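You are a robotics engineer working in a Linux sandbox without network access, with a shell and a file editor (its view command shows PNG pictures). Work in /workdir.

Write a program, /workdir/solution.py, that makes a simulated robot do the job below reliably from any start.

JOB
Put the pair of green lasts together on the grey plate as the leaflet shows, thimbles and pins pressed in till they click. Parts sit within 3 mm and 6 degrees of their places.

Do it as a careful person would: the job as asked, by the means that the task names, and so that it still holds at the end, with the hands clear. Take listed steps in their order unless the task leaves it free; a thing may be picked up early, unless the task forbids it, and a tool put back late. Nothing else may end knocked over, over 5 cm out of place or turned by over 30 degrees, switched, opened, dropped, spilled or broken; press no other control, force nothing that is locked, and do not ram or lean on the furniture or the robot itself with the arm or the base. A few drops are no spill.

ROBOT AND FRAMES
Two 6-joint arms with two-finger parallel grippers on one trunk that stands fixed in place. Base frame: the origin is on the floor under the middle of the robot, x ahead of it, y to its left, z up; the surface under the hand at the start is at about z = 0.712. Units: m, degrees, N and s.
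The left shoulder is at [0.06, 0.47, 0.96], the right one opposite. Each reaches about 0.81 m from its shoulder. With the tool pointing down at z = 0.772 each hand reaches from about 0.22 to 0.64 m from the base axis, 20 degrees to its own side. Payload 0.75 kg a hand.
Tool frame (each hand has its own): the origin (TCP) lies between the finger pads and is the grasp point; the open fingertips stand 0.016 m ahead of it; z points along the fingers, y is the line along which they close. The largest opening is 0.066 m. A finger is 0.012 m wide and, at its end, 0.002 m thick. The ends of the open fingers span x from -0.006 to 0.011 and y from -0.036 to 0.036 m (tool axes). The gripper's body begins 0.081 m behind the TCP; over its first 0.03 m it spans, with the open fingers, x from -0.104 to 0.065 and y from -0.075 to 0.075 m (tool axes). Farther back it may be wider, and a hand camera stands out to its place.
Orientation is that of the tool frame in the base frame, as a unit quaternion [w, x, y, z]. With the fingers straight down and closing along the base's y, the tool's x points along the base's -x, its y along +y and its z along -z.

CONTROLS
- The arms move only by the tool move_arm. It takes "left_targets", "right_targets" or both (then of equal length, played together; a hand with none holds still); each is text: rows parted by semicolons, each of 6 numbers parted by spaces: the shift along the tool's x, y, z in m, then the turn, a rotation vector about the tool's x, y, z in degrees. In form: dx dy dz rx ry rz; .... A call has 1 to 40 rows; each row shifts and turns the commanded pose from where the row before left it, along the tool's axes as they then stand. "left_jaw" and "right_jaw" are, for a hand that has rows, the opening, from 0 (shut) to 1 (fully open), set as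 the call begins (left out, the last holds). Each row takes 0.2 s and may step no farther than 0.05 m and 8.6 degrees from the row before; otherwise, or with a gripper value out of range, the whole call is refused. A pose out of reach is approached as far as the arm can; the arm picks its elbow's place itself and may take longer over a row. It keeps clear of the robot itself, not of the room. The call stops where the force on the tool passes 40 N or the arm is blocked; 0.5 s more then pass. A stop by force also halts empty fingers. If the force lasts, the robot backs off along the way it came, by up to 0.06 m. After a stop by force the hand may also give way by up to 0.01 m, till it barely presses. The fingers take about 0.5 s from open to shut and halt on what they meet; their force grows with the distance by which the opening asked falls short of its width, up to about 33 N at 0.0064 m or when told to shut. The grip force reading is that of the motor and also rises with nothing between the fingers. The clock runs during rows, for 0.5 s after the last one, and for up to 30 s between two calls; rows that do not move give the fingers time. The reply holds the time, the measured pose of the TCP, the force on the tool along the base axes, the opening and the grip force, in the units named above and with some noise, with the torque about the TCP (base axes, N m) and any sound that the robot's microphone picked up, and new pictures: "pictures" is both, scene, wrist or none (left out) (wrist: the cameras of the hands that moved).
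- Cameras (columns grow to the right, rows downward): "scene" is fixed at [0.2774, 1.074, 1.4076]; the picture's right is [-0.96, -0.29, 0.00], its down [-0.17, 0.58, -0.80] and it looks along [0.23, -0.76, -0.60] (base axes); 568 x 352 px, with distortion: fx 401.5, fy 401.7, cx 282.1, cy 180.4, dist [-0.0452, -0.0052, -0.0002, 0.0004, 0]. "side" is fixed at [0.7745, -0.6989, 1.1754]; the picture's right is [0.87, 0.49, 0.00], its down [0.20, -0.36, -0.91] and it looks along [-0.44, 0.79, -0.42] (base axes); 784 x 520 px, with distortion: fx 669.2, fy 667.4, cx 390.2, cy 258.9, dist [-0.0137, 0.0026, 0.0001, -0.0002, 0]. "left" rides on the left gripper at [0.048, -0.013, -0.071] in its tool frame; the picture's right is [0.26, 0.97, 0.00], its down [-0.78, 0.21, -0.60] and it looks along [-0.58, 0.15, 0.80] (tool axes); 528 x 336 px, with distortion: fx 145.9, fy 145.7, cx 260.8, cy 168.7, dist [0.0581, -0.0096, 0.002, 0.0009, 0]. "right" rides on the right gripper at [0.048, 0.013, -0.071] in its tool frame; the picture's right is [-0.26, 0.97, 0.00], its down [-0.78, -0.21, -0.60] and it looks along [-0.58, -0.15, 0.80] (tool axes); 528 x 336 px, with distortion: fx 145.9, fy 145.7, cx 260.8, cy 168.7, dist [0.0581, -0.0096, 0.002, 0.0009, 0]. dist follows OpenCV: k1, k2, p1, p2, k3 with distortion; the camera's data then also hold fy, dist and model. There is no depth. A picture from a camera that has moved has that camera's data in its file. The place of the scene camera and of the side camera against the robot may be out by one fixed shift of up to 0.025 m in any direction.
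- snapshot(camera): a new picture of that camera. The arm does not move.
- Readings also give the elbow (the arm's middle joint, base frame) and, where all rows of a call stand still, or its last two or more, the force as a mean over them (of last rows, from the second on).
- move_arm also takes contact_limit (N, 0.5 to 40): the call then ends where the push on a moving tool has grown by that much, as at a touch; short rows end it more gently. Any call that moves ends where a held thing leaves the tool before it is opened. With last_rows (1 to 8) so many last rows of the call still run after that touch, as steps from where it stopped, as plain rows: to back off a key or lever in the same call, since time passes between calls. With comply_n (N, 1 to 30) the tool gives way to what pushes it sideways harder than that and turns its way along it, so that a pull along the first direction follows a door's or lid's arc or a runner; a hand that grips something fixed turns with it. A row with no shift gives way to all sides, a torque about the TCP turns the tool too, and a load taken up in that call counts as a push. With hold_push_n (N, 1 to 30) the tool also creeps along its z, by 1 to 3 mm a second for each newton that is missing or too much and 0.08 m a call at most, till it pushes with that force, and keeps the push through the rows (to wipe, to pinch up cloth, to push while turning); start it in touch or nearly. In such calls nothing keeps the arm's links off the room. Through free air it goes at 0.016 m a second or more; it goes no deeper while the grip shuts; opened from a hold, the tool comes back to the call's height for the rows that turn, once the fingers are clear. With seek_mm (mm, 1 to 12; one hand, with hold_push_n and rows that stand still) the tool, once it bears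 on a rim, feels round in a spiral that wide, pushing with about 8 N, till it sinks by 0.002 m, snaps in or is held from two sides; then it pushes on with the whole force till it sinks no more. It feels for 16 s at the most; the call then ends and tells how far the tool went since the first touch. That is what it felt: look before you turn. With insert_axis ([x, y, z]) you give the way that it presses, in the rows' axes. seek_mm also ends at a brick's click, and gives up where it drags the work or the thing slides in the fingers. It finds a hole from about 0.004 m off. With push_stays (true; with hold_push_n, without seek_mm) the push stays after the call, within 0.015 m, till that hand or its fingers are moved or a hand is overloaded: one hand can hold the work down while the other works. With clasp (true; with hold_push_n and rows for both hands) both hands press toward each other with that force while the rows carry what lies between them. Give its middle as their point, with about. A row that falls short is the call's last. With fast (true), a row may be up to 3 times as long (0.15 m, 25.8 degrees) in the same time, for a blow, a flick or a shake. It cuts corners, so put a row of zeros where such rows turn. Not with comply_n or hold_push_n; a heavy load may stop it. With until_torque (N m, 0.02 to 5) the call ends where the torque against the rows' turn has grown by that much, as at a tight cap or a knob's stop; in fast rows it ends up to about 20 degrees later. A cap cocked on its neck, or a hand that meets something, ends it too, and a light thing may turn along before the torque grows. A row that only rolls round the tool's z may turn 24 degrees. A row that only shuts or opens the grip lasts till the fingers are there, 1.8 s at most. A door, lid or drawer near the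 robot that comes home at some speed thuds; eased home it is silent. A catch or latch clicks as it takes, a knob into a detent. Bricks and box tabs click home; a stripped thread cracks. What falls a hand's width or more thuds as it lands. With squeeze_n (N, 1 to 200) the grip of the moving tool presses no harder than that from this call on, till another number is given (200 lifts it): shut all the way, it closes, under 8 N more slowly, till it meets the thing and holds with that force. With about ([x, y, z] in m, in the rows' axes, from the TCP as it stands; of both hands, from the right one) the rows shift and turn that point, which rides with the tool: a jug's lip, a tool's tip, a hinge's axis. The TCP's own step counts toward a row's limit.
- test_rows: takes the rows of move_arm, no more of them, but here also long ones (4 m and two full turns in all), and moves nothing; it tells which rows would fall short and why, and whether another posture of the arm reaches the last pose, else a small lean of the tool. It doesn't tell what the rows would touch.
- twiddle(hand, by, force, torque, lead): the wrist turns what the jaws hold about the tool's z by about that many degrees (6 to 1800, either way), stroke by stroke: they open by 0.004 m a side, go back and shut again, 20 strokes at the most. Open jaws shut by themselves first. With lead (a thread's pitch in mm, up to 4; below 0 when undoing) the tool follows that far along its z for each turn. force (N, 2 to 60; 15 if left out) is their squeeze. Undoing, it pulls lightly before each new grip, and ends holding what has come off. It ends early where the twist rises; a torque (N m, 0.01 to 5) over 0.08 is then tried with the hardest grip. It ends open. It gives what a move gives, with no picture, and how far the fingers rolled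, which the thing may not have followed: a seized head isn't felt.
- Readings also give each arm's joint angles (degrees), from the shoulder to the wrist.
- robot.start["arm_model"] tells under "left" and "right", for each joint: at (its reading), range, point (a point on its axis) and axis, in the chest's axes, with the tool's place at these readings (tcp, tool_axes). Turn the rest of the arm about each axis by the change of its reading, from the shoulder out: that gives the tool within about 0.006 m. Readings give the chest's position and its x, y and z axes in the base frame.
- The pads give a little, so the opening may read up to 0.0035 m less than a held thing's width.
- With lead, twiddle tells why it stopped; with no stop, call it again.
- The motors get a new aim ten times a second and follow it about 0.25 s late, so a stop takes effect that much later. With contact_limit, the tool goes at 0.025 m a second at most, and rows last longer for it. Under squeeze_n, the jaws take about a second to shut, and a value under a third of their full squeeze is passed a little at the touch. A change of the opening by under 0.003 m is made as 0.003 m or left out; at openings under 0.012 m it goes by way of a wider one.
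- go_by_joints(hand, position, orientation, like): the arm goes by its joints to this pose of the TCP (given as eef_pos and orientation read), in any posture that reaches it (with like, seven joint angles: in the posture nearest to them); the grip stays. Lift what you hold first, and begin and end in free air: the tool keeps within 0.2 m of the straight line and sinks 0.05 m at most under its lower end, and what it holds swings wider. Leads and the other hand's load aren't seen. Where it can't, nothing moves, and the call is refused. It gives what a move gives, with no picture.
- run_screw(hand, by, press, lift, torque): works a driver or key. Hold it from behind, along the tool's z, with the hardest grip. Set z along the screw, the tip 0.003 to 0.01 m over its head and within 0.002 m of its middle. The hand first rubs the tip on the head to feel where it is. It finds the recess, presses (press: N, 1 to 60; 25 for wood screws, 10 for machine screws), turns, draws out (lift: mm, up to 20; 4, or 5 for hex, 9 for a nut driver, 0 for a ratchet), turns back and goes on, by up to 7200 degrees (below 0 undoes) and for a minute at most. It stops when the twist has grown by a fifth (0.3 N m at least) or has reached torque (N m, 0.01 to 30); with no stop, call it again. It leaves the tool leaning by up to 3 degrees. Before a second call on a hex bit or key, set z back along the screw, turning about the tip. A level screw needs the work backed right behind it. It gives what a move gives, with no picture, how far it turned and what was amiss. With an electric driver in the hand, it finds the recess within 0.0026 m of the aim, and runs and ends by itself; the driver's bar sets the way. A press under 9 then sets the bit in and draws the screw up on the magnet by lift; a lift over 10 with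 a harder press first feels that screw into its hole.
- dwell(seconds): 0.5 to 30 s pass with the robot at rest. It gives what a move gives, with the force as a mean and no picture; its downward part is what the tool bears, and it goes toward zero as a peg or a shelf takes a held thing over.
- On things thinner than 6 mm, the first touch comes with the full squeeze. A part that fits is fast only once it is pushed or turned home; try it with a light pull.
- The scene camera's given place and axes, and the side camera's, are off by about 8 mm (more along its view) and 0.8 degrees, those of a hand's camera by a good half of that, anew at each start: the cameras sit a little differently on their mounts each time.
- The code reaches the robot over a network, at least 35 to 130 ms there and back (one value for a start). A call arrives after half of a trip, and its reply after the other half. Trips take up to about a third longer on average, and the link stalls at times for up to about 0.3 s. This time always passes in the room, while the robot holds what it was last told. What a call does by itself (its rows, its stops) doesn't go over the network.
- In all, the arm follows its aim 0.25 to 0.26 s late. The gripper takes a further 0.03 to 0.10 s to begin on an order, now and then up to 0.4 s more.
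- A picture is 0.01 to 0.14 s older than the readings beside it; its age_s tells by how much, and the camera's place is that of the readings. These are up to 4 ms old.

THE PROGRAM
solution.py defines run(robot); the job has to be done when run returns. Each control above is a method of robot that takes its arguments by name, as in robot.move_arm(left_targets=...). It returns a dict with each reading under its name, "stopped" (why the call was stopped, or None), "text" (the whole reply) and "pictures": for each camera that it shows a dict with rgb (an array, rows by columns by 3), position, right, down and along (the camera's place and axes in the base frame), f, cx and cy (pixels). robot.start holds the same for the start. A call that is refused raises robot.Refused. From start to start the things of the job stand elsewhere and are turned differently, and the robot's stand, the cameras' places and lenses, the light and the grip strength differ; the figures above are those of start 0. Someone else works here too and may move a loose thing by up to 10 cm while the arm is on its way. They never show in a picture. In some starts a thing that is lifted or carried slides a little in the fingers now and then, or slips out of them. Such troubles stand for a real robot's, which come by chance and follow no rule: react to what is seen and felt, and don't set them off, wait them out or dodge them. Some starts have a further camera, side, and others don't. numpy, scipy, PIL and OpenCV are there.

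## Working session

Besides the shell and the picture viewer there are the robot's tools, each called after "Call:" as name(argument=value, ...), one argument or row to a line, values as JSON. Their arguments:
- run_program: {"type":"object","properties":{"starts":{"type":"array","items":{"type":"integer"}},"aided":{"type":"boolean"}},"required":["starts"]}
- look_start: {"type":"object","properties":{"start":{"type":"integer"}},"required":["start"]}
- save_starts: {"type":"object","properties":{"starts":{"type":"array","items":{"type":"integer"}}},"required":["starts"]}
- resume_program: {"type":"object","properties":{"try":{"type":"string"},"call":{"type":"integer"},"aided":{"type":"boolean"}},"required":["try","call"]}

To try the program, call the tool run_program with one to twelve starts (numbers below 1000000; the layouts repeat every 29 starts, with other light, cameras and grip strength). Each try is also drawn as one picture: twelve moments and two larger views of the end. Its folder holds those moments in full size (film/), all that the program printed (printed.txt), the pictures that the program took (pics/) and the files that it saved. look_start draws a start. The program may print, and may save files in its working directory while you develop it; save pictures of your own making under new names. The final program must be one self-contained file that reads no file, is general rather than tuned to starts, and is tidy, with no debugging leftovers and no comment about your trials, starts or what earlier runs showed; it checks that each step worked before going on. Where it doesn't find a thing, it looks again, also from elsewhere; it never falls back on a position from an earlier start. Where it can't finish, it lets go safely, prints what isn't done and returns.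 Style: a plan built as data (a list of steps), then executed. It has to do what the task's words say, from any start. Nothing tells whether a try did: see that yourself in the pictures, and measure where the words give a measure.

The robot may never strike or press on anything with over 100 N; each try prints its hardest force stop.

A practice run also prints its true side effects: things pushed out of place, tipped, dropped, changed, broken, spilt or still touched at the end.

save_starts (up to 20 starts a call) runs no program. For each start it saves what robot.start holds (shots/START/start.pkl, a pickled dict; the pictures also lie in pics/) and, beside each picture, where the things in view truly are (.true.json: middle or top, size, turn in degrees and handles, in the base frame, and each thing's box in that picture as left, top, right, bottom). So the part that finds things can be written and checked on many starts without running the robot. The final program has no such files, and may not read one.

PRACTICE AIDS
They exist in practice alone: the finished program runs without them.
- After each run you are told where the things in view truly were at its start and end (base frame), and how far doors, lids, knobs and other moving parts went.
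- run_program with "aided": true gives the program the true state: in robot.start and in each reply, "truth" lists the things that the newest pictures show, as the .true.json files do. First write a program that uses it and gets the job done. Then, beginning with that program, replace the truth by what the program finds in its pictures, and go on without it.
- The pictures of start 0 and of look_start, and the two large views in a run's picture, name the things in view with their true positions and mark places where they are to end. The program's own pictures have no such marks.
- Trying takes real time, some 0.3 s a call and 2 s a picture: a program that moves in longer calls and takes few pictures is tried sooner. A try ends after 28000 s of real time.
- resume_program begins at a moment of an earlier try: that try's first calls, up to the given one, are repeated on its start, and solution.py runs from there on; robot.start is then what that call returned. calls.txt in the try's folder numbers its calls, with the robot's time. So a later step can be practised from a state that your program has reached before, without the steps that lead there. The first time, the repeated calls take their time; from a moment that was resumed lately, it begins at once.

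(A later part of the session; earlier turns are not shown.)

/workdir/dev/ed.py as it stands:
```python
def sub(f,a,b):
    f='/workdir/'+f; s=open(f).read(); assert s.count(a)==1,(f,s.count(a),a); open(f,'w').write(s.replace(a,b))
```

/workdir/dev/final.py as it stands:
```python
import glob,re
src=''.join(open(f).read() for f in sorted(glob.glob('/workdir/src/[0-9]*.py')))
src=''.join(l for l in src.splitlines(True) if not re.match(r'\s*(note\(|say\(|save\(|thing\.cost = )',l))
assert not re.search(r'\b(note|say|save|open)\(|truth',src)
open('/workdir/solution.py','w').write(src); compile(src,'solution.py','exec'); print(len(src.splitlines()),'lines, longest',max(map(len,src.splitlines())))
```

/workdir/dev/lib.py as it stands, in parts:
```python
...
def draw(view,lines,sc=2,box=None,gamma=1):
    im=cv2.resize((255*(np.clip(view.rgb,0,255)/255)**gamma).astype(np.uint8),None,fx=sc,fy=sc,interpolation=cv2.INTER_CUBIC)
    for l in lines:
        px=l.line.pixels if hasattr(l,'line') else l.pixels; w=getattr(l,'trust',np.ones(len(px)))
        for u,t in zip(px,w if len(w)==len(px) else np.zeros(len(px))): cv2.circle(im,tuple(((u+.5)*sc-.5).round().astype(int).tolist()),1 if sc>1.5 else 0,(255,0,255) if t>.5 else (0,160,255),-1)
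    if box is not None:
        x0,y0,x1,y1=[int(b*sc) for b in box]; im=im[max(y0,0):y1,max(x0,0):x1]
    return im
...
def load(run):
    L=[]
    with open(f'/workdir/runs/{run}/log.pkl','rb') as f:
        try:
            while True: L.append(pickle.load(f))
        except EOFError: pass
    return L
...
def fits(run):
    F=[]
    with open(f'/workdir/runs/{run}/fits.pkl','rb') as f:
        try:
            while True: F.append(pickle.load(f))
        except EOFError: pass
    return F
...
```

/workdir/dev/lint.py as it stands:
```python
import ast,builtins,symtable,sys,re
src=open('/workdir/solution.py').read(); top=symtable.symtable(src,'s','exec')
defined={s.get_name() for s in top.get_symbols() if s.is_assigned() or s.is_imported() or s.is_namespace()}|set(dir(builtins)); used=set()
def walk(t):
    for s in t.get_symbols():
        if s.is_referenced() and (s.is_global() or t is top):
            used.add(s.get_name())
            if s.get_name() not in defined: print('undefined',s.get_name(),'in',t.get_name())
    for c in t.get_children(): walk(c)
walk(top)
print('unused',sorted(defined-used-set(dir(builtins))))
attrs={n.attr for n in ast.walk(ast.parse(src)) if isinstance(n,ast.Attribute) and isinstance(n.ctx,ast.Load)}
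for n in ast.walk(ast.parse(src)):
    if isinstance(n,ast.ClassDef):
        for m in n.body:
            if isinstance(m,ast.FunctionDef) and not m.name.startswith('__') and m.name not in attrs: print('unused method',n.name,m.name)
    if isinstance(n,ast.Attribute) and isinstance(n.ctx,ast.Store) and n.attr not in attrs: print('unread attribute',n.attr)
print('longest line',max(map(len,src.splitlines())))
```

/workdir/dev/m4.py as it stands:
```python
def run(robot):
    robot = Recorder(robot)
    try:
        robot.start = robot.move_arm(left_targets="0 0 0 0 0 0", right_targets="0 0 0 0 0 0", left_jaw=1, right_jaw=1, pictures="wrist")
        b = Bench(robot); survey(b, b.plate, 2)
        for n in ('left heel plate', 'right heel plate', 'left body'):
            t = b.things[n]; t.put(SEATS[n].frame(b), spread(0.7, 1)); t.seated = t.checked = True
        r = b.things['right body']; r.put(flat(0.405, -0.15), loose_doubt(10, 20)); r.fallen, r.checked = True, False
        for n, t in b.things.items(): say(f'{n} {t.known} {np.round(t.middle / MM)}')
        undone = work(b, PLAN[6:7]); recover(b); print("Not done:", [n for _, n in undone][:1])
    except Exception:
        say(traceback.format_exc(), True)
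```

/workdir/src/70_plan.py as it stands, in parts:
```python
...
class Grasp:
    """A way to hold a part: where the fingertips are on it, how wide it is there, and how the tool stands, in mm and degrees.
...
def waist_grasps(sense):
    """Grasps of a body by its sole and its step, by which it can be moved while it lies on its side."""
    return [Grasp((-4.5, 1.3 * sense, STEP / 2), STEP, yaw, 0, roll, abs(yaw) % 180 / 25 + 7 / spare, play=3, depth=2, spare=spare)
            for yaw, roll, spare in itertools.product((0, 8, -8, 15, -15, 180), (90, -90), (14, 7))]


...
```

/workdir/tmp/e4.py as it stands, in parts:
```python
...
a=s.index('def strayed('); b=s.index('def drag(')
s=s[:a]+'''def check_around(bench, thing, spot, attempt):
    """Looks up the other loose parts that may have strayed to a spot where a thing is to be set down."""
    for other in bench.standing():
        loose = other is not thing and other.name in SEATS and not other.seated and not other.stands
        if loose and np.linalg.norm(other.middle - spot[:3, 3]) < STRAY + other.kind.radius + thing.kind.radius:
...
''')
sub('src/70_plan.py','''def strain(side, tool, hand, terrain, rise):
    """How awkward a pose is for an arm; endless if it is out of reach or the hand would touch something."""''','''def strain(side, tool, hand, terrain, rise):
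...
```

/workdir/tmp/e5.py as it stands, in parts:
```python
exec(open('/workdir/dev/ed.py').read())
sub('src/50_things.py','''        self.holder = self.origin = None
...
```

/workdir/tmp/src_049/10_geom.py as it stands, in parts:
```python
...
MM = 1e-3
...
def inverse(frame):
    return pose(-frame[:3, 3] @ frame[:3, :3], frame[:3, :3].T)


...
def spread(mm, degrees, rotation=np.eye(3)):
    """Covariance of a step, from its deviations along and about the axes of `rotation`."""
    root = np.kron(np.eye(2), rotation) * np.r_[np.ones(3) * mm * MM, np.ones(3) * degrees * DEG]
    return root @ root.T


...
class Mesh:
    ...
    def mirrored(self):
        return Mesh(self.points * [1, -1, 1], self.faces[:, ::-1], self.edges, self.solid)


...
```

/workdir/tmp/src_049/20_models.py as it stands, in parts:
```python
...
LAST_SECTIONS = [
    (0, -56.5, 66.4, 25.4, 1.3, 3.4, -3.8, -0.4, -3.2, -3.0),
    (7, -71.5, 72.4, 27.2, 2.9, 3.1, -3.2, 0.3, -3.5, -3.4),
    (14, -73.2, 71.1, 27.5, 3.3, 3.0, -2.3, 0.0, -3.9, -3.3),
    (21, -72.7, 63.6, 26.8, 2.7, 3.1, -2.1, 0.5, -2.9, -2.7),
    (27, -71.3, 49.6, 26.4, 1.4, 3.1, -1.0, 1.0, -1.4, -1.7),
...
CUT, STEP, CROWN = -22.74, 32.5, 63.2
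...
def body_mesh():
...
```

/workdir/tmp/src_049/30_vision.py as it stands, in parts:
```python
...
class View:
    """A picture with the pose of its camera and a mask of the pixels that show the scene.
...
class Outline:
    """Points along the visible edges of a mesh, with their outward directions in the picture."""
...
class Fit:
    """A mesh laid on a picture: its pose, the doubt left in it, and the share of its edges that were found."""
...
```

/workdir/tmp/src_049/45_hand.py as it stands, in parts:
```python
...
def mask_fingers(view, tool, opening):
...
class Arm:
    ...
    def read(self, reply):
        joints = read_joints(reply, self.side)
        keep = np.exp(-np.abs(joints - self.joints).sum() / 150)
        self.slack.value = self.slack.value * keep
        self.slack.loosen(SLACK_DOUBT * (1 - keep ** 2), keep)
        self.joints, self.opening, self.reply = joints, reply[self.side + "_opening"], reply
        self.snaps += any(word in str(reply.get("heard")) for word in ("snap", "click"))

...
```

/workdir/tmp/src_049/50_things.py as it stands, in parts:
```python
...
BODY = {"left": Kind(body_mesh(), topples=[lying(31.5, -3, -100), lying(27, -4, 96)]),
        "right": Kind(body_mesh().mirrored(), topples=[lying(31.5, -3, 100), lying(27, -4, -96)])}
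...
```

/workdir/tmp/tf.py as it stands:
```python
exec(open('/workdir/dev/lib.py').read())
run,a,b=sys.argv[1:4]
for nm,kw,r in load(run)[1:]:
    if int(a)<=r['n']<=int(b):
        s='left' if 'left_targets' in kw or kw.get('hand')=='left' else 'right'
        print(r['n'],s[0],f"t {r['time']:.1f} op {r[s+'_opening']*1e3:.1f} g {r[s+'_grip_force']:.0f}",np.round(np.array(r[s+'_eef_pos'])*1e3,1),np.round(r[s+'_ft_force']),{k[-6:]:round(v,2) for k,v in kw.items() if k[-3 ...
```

Call:
resume_program(
  try="049_start246",
  call=342,
  aided=true,
)

```text
start 246: the program ran to its end; ended at 1505 s after 306 calls; force stops 0; side effects: none; picture: runs/052_start246/film.png
truly, at the start (base frame, m): heel plate middle [0.289, 0.282, 0.718], turned -31.0 degrees; left last body middle [0.413, 0.198, 0.744], turned -8.0 degrees; left instep block middle [0.281, 0.182, 0.727], turned 94.0 degrees; heel plate middle [0.438, -0.411, 0.718], turned 153.0 degrees; right last body middle [0.405, -0.137, 0.744], turned 5.0 degrees; right instep block middle [0.354, -0.212, 0.727], turned 0.0 degrees; pair tie middle [0.388, 0.314, 0.734], turned 11.0 degrees; steel thimble middle [0.419, -0.242, 0.719], turned -120.0 degrees; brass pin middle [0.382, -0.275, 0.745], turned -90.0 degrees; steel thimble middle [0.511, -0.222, 0.719], turned 138.0 degrees; brass pin middle [0.426, -0.275, 0.745], turned -90.0 degrees; tie rest middle [0.388, 0.314, 0.723], turned 11.0 degrees; pairing plate middle [0.404, 0.02, 0.727], turned -90.0 degrees; heel strap middle [0.306, 0.404, 0.765], turned to 0.0 degrees (shut 0.0, open 150.0); right shoe last middle [0.357, 0.403, 0.748], turned -2.0 degrees; right lasted sandal middle [0.357, 0.401, 0.747], turned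 -2.0 degrees
truly, at the end (base frame, m): heel plate middle [0.353, 0.063, 0.728], turned 0.0 degrees; left last body middle [0.403, 0.062, 0.756], turned -1.0 degrees; left instep block middle [0.281, 0.182, 0.727], turned 94.0 degrees; heel plate middle [0.354, -0.024, 0.728], turned 0.0 degrees; right last body middle [0.405, -0.024, 0.756], turned 0.0 degrees; right instep block middle [0.323, -0.238, 0.727], turned -7.0 degrees; pair tie middle [0.388, 0.314, 0.734], turned 11.0 degrees; steel thimble middle [0.419, -0.242, 0.719], turned -120.0 degrees; brass pin middle [0.382, -0.276, 0.745], turned -90.0 degrees; steel thimble middle [0.511, -0.222, 0.719], turned 138.0 degrees; brass pin middle [0.426, -0.275, 0.745], turned -90.0 degrees; heel strap middle [0.306, 0.404, 0.765], turned to 0.0 degrees (shut 0.0, open 150.0); heel strap middle [0.306, 0.485, 0.765], turned to 0.0 degrees (shut 0.0, open 150.0); right shoe last middle [0.357, 0.403, 0.748], turned -2.0 degrees; right lasted sandal middle [0.357, 0.401, 0.747], turned -2.0 degrees; left shoe last middle [0.357, 0.484, 0.748], turned 0.0 degrees
truly, parts that move: heel strap turns from 0 (shut) to 150 (open) degrees: 0 at the start, 0 to 0 on the way, 0 at the end; heel strap turns from 0 (shut) to 150 (open) degrees: 0 at the start, 0 to 0 on the way, 0 at the end; heel strap turns from 0 (shut) to 150 (open) degrees: 0 at the start, 0 to 0 on the way, 0 at the end
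To fit the right body: the fingers have missed the right body
To fit the right body: the right body is not where it was
To fit the right body: the right body is not where it was
Not done: []
```

```bash
cd /workdir && grep -vE "^(plate|rack|tie|rest|left|right|saved)" runs/052_start246/notes.txt | tr -s ' ' | cut -c1-165 | head -34
```

```text
 inspect right body mark 0.71 at [ 412. -177. 744.]
 inspect right block mark 0.76 at [ 313. -241. 712.]
 inspect right thimble mark 0.64 at [ 418. -250. 719.]
 inspect right thimble mark 0.66 at [ 417. -249. 719.]
 91 == right body cost 15.2 relay r op 65.3 F [2 1 3] T [ 411 -200 736] y-4 t105 est [ 410.6 -206.6 735. ] y-5 t105
 106 at grasp r op 46.4 F [-6 -3 2] d -2.6 -1.3 -0.6 | -0.4 -0.0 -0.2 T [ 411 -200 736] y-4 t105 est [ 410.3 -207.9 734.8] y-5 t105
!!!! the fingers have missed the right body
 inspect right body mark 0.70 at [ 413. -176. 744.]
 inspect right block mark 0.77 at [ 313. -242. 712.]
 inspect right thimble mark 0.64 at [ 418. -249. 719.]
 inspect right thimble mark 0.68 at [ 418. -249. 719.]
 130 == right body cost 12.5 relay r op 65.6 F [3 2 2] T [ 412 -199 736] y-3 t102 est [ 411.2 -206.2 736.3] y-4 t102
!!!! the right body is not where it was
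 inspect right body mark 0.70 at [ 412. -176. 743.]
 inspect right block mark 0.77 at [ 313. -242. 712.]
 inspect right thimble mark 0.65 at [ 418. -250. 719.]
 inspect right thimble mark 0.65 at [ 418. -250. 719.]
 154 == right body cost 12.5 relay r op 65.6 F [2 2 3] T [ 412 -199 736] y-3 t102 est [ 411.3 -206. 736. ] y-4 t102
!!!! the right body is not where it was
 inspect right body mark 0.69 at [ 413. -176. 744.]
 inspect right block mark 0.77 at [ 313. -242. 712.]
 inspect right thimble mark 0.67 at [ 418. -249. 719.]
 173 == right body cost 12.6 relay r op 65.6 F [3 0 1] T [ 412 -199 736] y-3 t102 est [ 411.5 -206.6 736.3] y-4 t102
 183 at grasp r op 46.7 F [2 1 2] d -0.5 0.1 0.5 | 0.0 0.2 -0.1 T [ 412 -199 736] y-3 t102 est [ 410.6 -207. 735.7] y-4 t101
 188 lifted r op 32.3 F [ 3 3 -6] d 1.1 -1.5 -1.4 | -1.2 -2.0 -0.8 T [ 411 -201 755] y-1 t104 est [ 408.5 -210.1 754. ] y-3 t102
 197 hover r op 32.3 F [-3 -6 1] d 0.9 1.0 -0.3 | 0.3 -0.2 0.3 T [ 336 -132 743] y178 t104 est [ 337.8 -138. 741.8] y176 t102
 199 down r op 32.3 F [-3 -5 1] d 0.2 0.4 0.2 | 0.2 -0.0 -0.0 T [ 336 -132 739] y178 t104 est [ 338.4 -137.4 737.4] y176 t102
 inspect right body mark 0.70 at [ 335. -169. 745.]
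 inspect right block mark 0.77 at [ 313. -242. 712.]
 inspect right thimble mark 0.68 at [ 418. -250. 719.]
 215 == right body cost 8.0 relay r op 65.9 F [3 0 1] T [ 337 -131 736] y178 t105 est [ 336.4 -139.5 737.3] y178 t102
 227 at grasp r op 57.9 F [4 4 2] d -0.2 -0.5 -0.6 | -0.5 0.4 -0.3 T [ 337 -131 736] y178 t105 est [ 337.4 -138.3 736.2] y176 t104
 232 lifted r op 40.0 F [ 6 7 -6] d 0.8 0.4 -1.7 | -0.5 1.9 0.0 T [ 335 -130 755] y176 t105 est [ 335.6 -137.9 755.4] y176 t105
 243 hover r op 39.7 F [ 0 -1 -2] d 0.9 0.4 0.7 | 0.1 -0.3 -0.1 T [ 409 -161 749] y30 t1 est [ 411.1 -168.8 746.9] y30 t0
```

```bash
cd /workdir && python3 tmp/tf.py 052_start246 98 108 | cut -c1-90; python3 - <<'E'
exec(open('/workdir/dev/lib.py').read())
f=open('/workdir/runs/052_start246/fits.pkl','rb'); L={r['n']:r for nm,kw,r in load('052_start246')[1:]}; ims=[]; last=None
while True:
    try: d=pickle.load(f)
    except EOFError: break
    if d['name']=='right body' and (91<d['n']<108 or 130<d['n']<140 or 154<d['n']<160 or 173<d['n']<184):
        print(d['n'],f"w {d['worth']:.2f} s {d['surprise']:.0f} n {d['count']}",end='; ')
        if d['n']!=last and d['n']<160:
            v=View(L[d['n']]['pictures']['right'],d['camera']); mask_fingers(v,d['tool'],d['opening']); ims.append(draw(v,[Outline(v,BODY['right'].mesh,d['frame'])],1.6,(130,10,380,200)))
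        last=d['n']
ims=ims[:6]; ims+=[ims[0]*0]*(-len(ims)%3); cv2.imwrite('/workdir/tmp/g.png',np.vstack([np.hstack(ims[i:i+3]) for i in range(0,len(ims),3)])[...,::-1])
E
```

```text
98 r t 1023.0 op 46.4 g 0 [ 410.6 -187.8  777.6] [2. 1. 2.]   
99 r t 1024.8 op 46.4 g 0 [ 409.6 -187.4  752.4] [-5. -4.  3.]   
100 r t 1025.7 op 46.4 g 0 [ 409.6 -187.4  752.4] [-5. -4.  2.]   
101 r t 1027.1 op 46.4 g 0 [ 411.  -185.6  749.1] [-2. -3.  2.]   
102 r t 1027.9 op 46.4 g 0 [ 409.9 -186.6  747.7] [-5. -2.  2.]   
103 r t 1028.7 op 46.4 g 0 [ 409.8 -187.4  748. ] [-6. -4.  2.]   
104 r t 1029.6 op 46.4 g 0 [ 409.8 -187.4  748. ] [-6. -4.  2.]   
105 r t 1030.4 op 46.4 g 0 [ 409.8 -187.4  748. ] [-4. -2.  2.]   
106 r t 1031.2 op 46.4 g 0 [ 413.1 -185.5  749.4] [-6. -3.  2.]   
107 r t 1032.4 op 37.8 g 13 [ 413.4 -185.7  749.5] [-6. -4.  2.] {'eeze_n': 200, 'ht_jaw':
108 r t 1033.8 op 37.8 g 26 [ 413.4 -185.7  749.5] [-7. -4.  2.] {'eeze_n': 200, 'ht_jaw':
94 w 0.50 s 1 n 183; 94 w 0.51 s 0 n 183; 96 w 0.59 s 13 n 216; 96 w 0.59 s 13 n 216; 100 w 0.62 s 13 n 251; 100 w 0.62 s 13 n 251; 133 w 0.44 s 36 n 197; 133 w 0.47 s 32 n 197; 157 w 0.45 s 34 n 194; 157 w 0.49 s 30 n 192; 176 w 0.56 s 13 n 189; 176 w 0.56 s 12 n 189; 179 w 0.59 s 5 n 226; 179 w 0.59 s 4 n 226; 181 w 0.64 s 13 n 249; 181 w 0.64 s 15 n 248; 
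```

View /workdir/tmp/g.png

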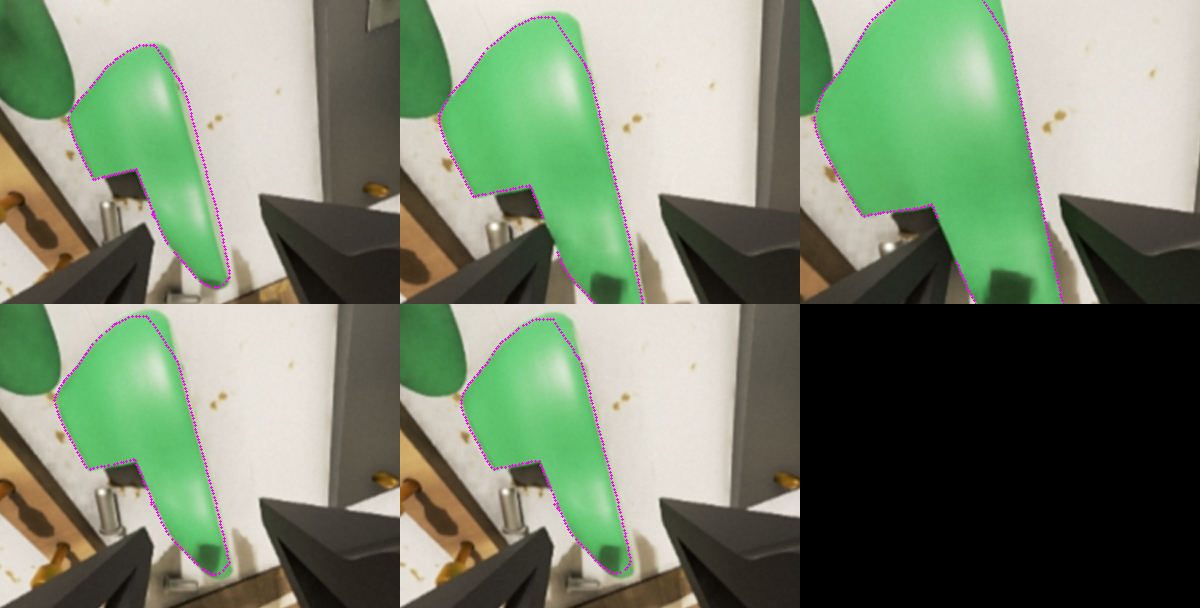

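```bash
cd /workdir && cat > tmp/sole.py <<'E'
exec(open('/workdir/dev/lib.py').read())
def gather(run,every):
    f=open(f'/workdir/runs/{run}/fits.pkl','rb'); L={r['n']:r for nm,kw,r in load(run)[1:]}; out={}
    while True:
        try: d=pickle.load(f)
        except EOFError: break
        if d['name'].endswith('body') and d['worth']>0.43 and d['count']>120 and d['n']<350 and d['side'] in L[d['n']].get('pictures',{}):
            v=View(L[d['n']]['pictures'][d['side']],d['camera'],d['balance']); mask_fingers(v,d['tool'],d['opening']); out[d['n'],d['name']]=(v,d['frame'],d['name'][0])
    return list(out.values())[::every]
D_=gather('052_start246',1); lie=[d for d in D_ if d[1][2,2]<0.5]; up=gather('050_start247',2)+gather('044_start213',2)
print(len(lie),len(up))
S0=[list(s) for s in LAST_SECTIONS]
def score(S,data):
    LAST_SECTIONS[:]=S; m=body_mesh(); M={'l':m,'r':m.mirrored()}
    F=[Fit(v,M[s],f,spread(2,2),blurs=(2,1.2,0.7)) for v,f,s in data]; return np.mean([x.quality for x in F]),F
def total(S): return score(S,lie)[0]+2*score(S,up)[0]
q0,F0=score(S0,up); print('old',score(S0,lie)[0],q0)
S=copy.deepcopy(S0); S[0]=[0,-67,66]+[round(0.93*t,1) for t in S0[1][3:]]; best=total(S); print(best,flush=True)
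for size in (2,1):
    for i,j in [(0,1),(0,2),(0,3),(0,4),(0,5),(0,7),(1,1),(1,2)]:
        for sg in (1,-1):
            moved=False
            while True:
                T=copy.deepcopy(S); T[i][j]=round(T[i][j]+sg*size*(1 if j<3 and i==0 else 0.4),1); s=total(T)
                if s<best+0.001: break
                S,best,moved=T,s,True
            if moved: break
q,F=score(S,up); print(S[:2],'new',score(S,lie)[0],q)
print('shift of upright fits (mm, body axes)',np.mean([(inverse(a.frame)@b.frame)[:3,3] for a,b in zip(F0,F)],0)/MM)
E
timeout 560 python3 tmp/sole.py
```

```text
37 36
old 0.6834209011733627 0.6733630298564119
2.0310875028498865
[[0, -65, 70, 24.5, 1.9, 2.9, -3.0, 0.3, -3.3, -3.2], [7, -72.3, 72.4, 27.2, 2.9, 3.1, -3.2, 0.3, -3.5, -3.4]] new 0.7078457773799616 0.6755967702323281
shift of upright fits (mm, body axes) [ 0.13  0.09 -0.05]
```

```bash
cd /workdir && python3 - <<'E'
exec(open('/workdir/dev/ed.py').read())
sub('src/20_models.py','(0, -56.5, 66.4, 25.4, 1.3, 3.4, -3.8, -0.4, -3.2, -3.0)','(0, -66.0, 70.0, 24.5, 1.9, 2.9, -3.0, 0.3, -3.3, -3.2)')
sub('src/20_models.py','(7, -71.5, 72.4,','(7, -72.3, 72.4,')
sub('src/70_plan.py','Grasp((-4.5, 1.3 * sense, STEP / 2)','Grasp((-6, 1.3 * sense, STEP / 2)')
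sub('src/70_plan.py','(0, 8, -8, 15, -15, 180)','(0, 9, -9, 180)')
E
python3 dev/build.py dev/rec.py dev/note.py dev/m4.py
```

```text
2290 lines
```

Call:
resume_program(
  try="049_start246",
  call=342,
  aided=true,
)

```text
start 246: the program ran to its end; ended at 1431 s after 287 calls; force stops 0; side effects: none; picture: runs/053_start246/film.png
truly, at the start (base frame, m): heel plate middle [0.289, 0.282, 0.718], turned -31.0 degrees; left last body middle [0.413, 0.198, 0.744], turned -8.0 degrees; left instep block middle [0.281, 0.182, 0.727], turned 94.0 degrees; heel plate middle [0.438, -0.411, 0.718], turned 153.0 degrees; right last body middle [0.405, -0.137, 0.744], turned 5.0 degrees; right instep block middle [0.354, -0.212, 0.727], turned 0.0 degrees; pair tie middle [0.388, 0.314, 0.734], turned 11.0 degrees; steel thimble middle [0.419, -0.242, 0.719], turned -120.0 degrees; brass pin middle [0.382, -0.275, 0.745], turned -90.0 degrees; steel thimble middle [0.511, -0.222, 0.719], turned 138.0 degrees; brass pin middle [0.426, -0.275, 0.745], turned -90.0 degrees; tie rest middle [0.388, 0.314, 0.723], turned 11.0 degrees; pairing plate middle [0.404, 0.02, 0.727], turned -90.0 degrees; heel strap middle [0.306, 0.404, 0.765], turned to 0.0 degrees (shut 0.0, open 150.0); right shoe last middle [0.357, 0.403, 0.748], turned -2.0 degrees; right lasted sandal middle [0.357, 0.401, 0.747], turned -2.0 degrees
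truly, at the end (base frame, m): heel plate middle [0.353, 0.063, 0.728], turned 0.0 degrees; left last body middle [0.404, 0.061, 0.756], turned 0.0 degrees; left instep block middle [0.281, 0.182, 0.727], turned 94.0 degrees; heel plate middle [0.353, -0.024, 0.728], turned -1.0 degrees; right last body middle [0.403, -0.023, 0.756], turned -1.0 degrees; right instep block middle [0.323, -0.238, 0.727], turned -7.0 degrees; pair tie middle [0.388, 0.314, 0.734], turned 11.0 degrees; brass pin middle [0.382, -0.276, 0.745], turned -90.0 degrees; steel thimble middle [0.511, -0.222, 0.719], turned 138.0 degrees; brass pin middle [0.426, -0.275, 0.745], turned -90.0 degrees; heel strap middle [0.306, 0.404, 0.765], turned to 0.0 degrees (shut 0.0, open 150.0); heel strap middle [0.306, 0.485, 0.765], turned to 0.0 degrees (shut 0.0, open 150.0); right shoe last middle [0.357, 0.403, 0.748], turned -2.0 degrees; right lasted sandal middle [0.357, 0.401, 0.747], turned -2.0 degrees; left shoe last middle [0.357, 0.484, 0.748], turned 0.0 degrees; tie rest middle [0.388, 0.314, 0.723], turned 11.0 degrees
truly, parts that move: heel strap turns from 0 (shut) to 150 (open) degrees: 0 at the start, 0 to 0 on the way, 0 at the end; heel strap turns from 0 (shut) to 150 (open) degrees: 0 at the start, 0 to 0 on the way, 0 at the end; heel strap turns from 0 (shut) to 150 (open) degrees: 0 at the start, 0 to 0 on the way, 0 at the end
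To fit the right body: the right arm was stopped: stopped in row 4 (right hand): the held thing left the tool; the commanded pose is now the measured one
Not done: []
```

```bash
cd /workdir && grep -vE "^(plate|rack|tie|rest|left|right|saved)|inspect right (block|thimble)" runs/053_start246/notes.txt | tr -s ' ' | cut -c1-135 | head -22
```

```text
 inspect right body mark 0.73 at [ 412. -177. 743.]
 91 == right body cost 15.2 relay r op 65.3 F [1 2 3] T [ 411 -200 736] y-4 t105 est [ 410.4 -206.2 735.5] y-5 t104
 104 at grasp r op 46.4 F [-6 -4 1] d 0.8 1.2 0.9 | -0.3 -0.4 -0.2 T [ 412 -200 736] y-4 t105 est [ 410.3 -207. 735. ] y-5 t104
 109 lifted r op 31.7 F [ 5 4 -5] d -0.2 -0.2 -1.1 | -1.0 0.7 -0.1 T [ 410 -202 753] y-4 t104 est [ 409.2 -208.3 752.6] y-5 t105
 119 hover r op 31.7 F [-6 -6 -1] d 1.1 0.7 -0.4 | 0.1 -0.1 -0.2 T [ 431 -159 739] y-95 t103 est [ 429.9 -165.3 741.9] y-95 t104
 125 down r op 31.7 F [-3 -5 4] d -1.1 -1.0 -2.0 | -0.3 0.4 0.1 T [ 433 -157 736] y-95 t104 est [ 432.2 -163.4 739.3] y-96 t105
 inspect right body mark 0.60 at [ 465. -168. 748.]
 inspect right body mark 0.70 at [ 465. -168. 748.]
 178 == right body cost 6.7 relay r op 65.9 F [3 2 3] T [ 434 -157 736] y-95 t102 est [ 434.8 -164.7 737.9] y-95 t104
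 186 at grasp r op 57.9 F [-3 -5 3] d 0.0 0.4 -0.4 | -0.2 0.2 0.0 T [ 434 -157 736] y-95 t102 est [ 434.7 -164.9 737.8] y-95 t103
 192 lifted r op 37.8 F [ 4 6 -6] d -21.1 4.1 18.5 | -2.6 -36.1 6.8 T [ 432 -160 748] y-102 t68 est [ 432.3 -167.7 749.5] y-103 t68
 193 ** heard None stopped stopped in row 4 (right hand): the held thing left the tool; the commanded pose is now the measured one
!!!! the right arm was stopped: stopped in row 4 (right hand): the held thing left the tool; the commanded pose is now the measured one
 inspect right body mark 0.71 at [ 421. -168. 714.]
 200 == right body cost 0.5 seat r op 65.9 F [-8 -6 0] T [ 420 -158 744] y-114 t0 est [ 420.4 -166.7 745.1] y-114 t2
 210 at grasp r op 65.9 F [2 0 1] d 0.5 0.0 0.0 | -0.3 0.0 -0.1 T [ 420 -158 744] y-114 t0 est [ 419.9 -165.8 744.3] y-115 t1
 215 lifted r op 52.2 F [ 3 3 -6] d -1.0 0.7 -0.4 | -0.3 0.3 0.4 T [ 418 -159 761] y-114 t1 est [ 416.7 -166.5 762.1] y-116 t1
 225 hover r op 52.2 F [2 2 0] d -0.6 1.1 0.6 | 0.5 -0.2 -0.3 T [403 -23 769] y1 t1 est [405.8 -30.7 770.2] y-1 t0
 239 down r op 52.2 F [ -7 -10 7] d -1.0 -1.0 -6.7 | -0.2 0.3 -0.0 T [405 -22 762] y0 t5 est [406. -29.1 762.7] y-1 t0
 241 hover r op 52.2 F [ 7 10 -5] d -1.2 -2.3 -4.3 | -0.4 -4.6 -1.2 T [406 -20 772] y1 t5 est [408.8 -27.4 773.1] y0 t5
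 244 hover r op 52.2 F [ 8 10 -6] d -0.3 0.6 1.3 | 0.4 -0.5 -0.4 T [403 -23 768] y0 t1 est [405.8 -30.2 769.3] y-0 t1
 255 down r op 52.2 F [4 4 9] d -1.8 -1.7 -6.4 | -0.4 0.4 -0.3 T [405 -21 761] y0 t5 est [406.8 -28.4 762.4] y-1 t1
```

```bash
cd /workdir && python3 dev/final.py && python3 dev/lint.py; grep -nE "note\(|say\(|save\(|thing\.cost|pickle|open\(|truth" solution.py; diff tmp/final_049.py solution.py | grep -c '^>'; cp solution.py tmp/final_054.py
```

```text
2194 lines, longest 149
unused ['_', 'block_hooks', 'opening', 'run', 'top', 'waist_grasps']
longest line 149
20
```

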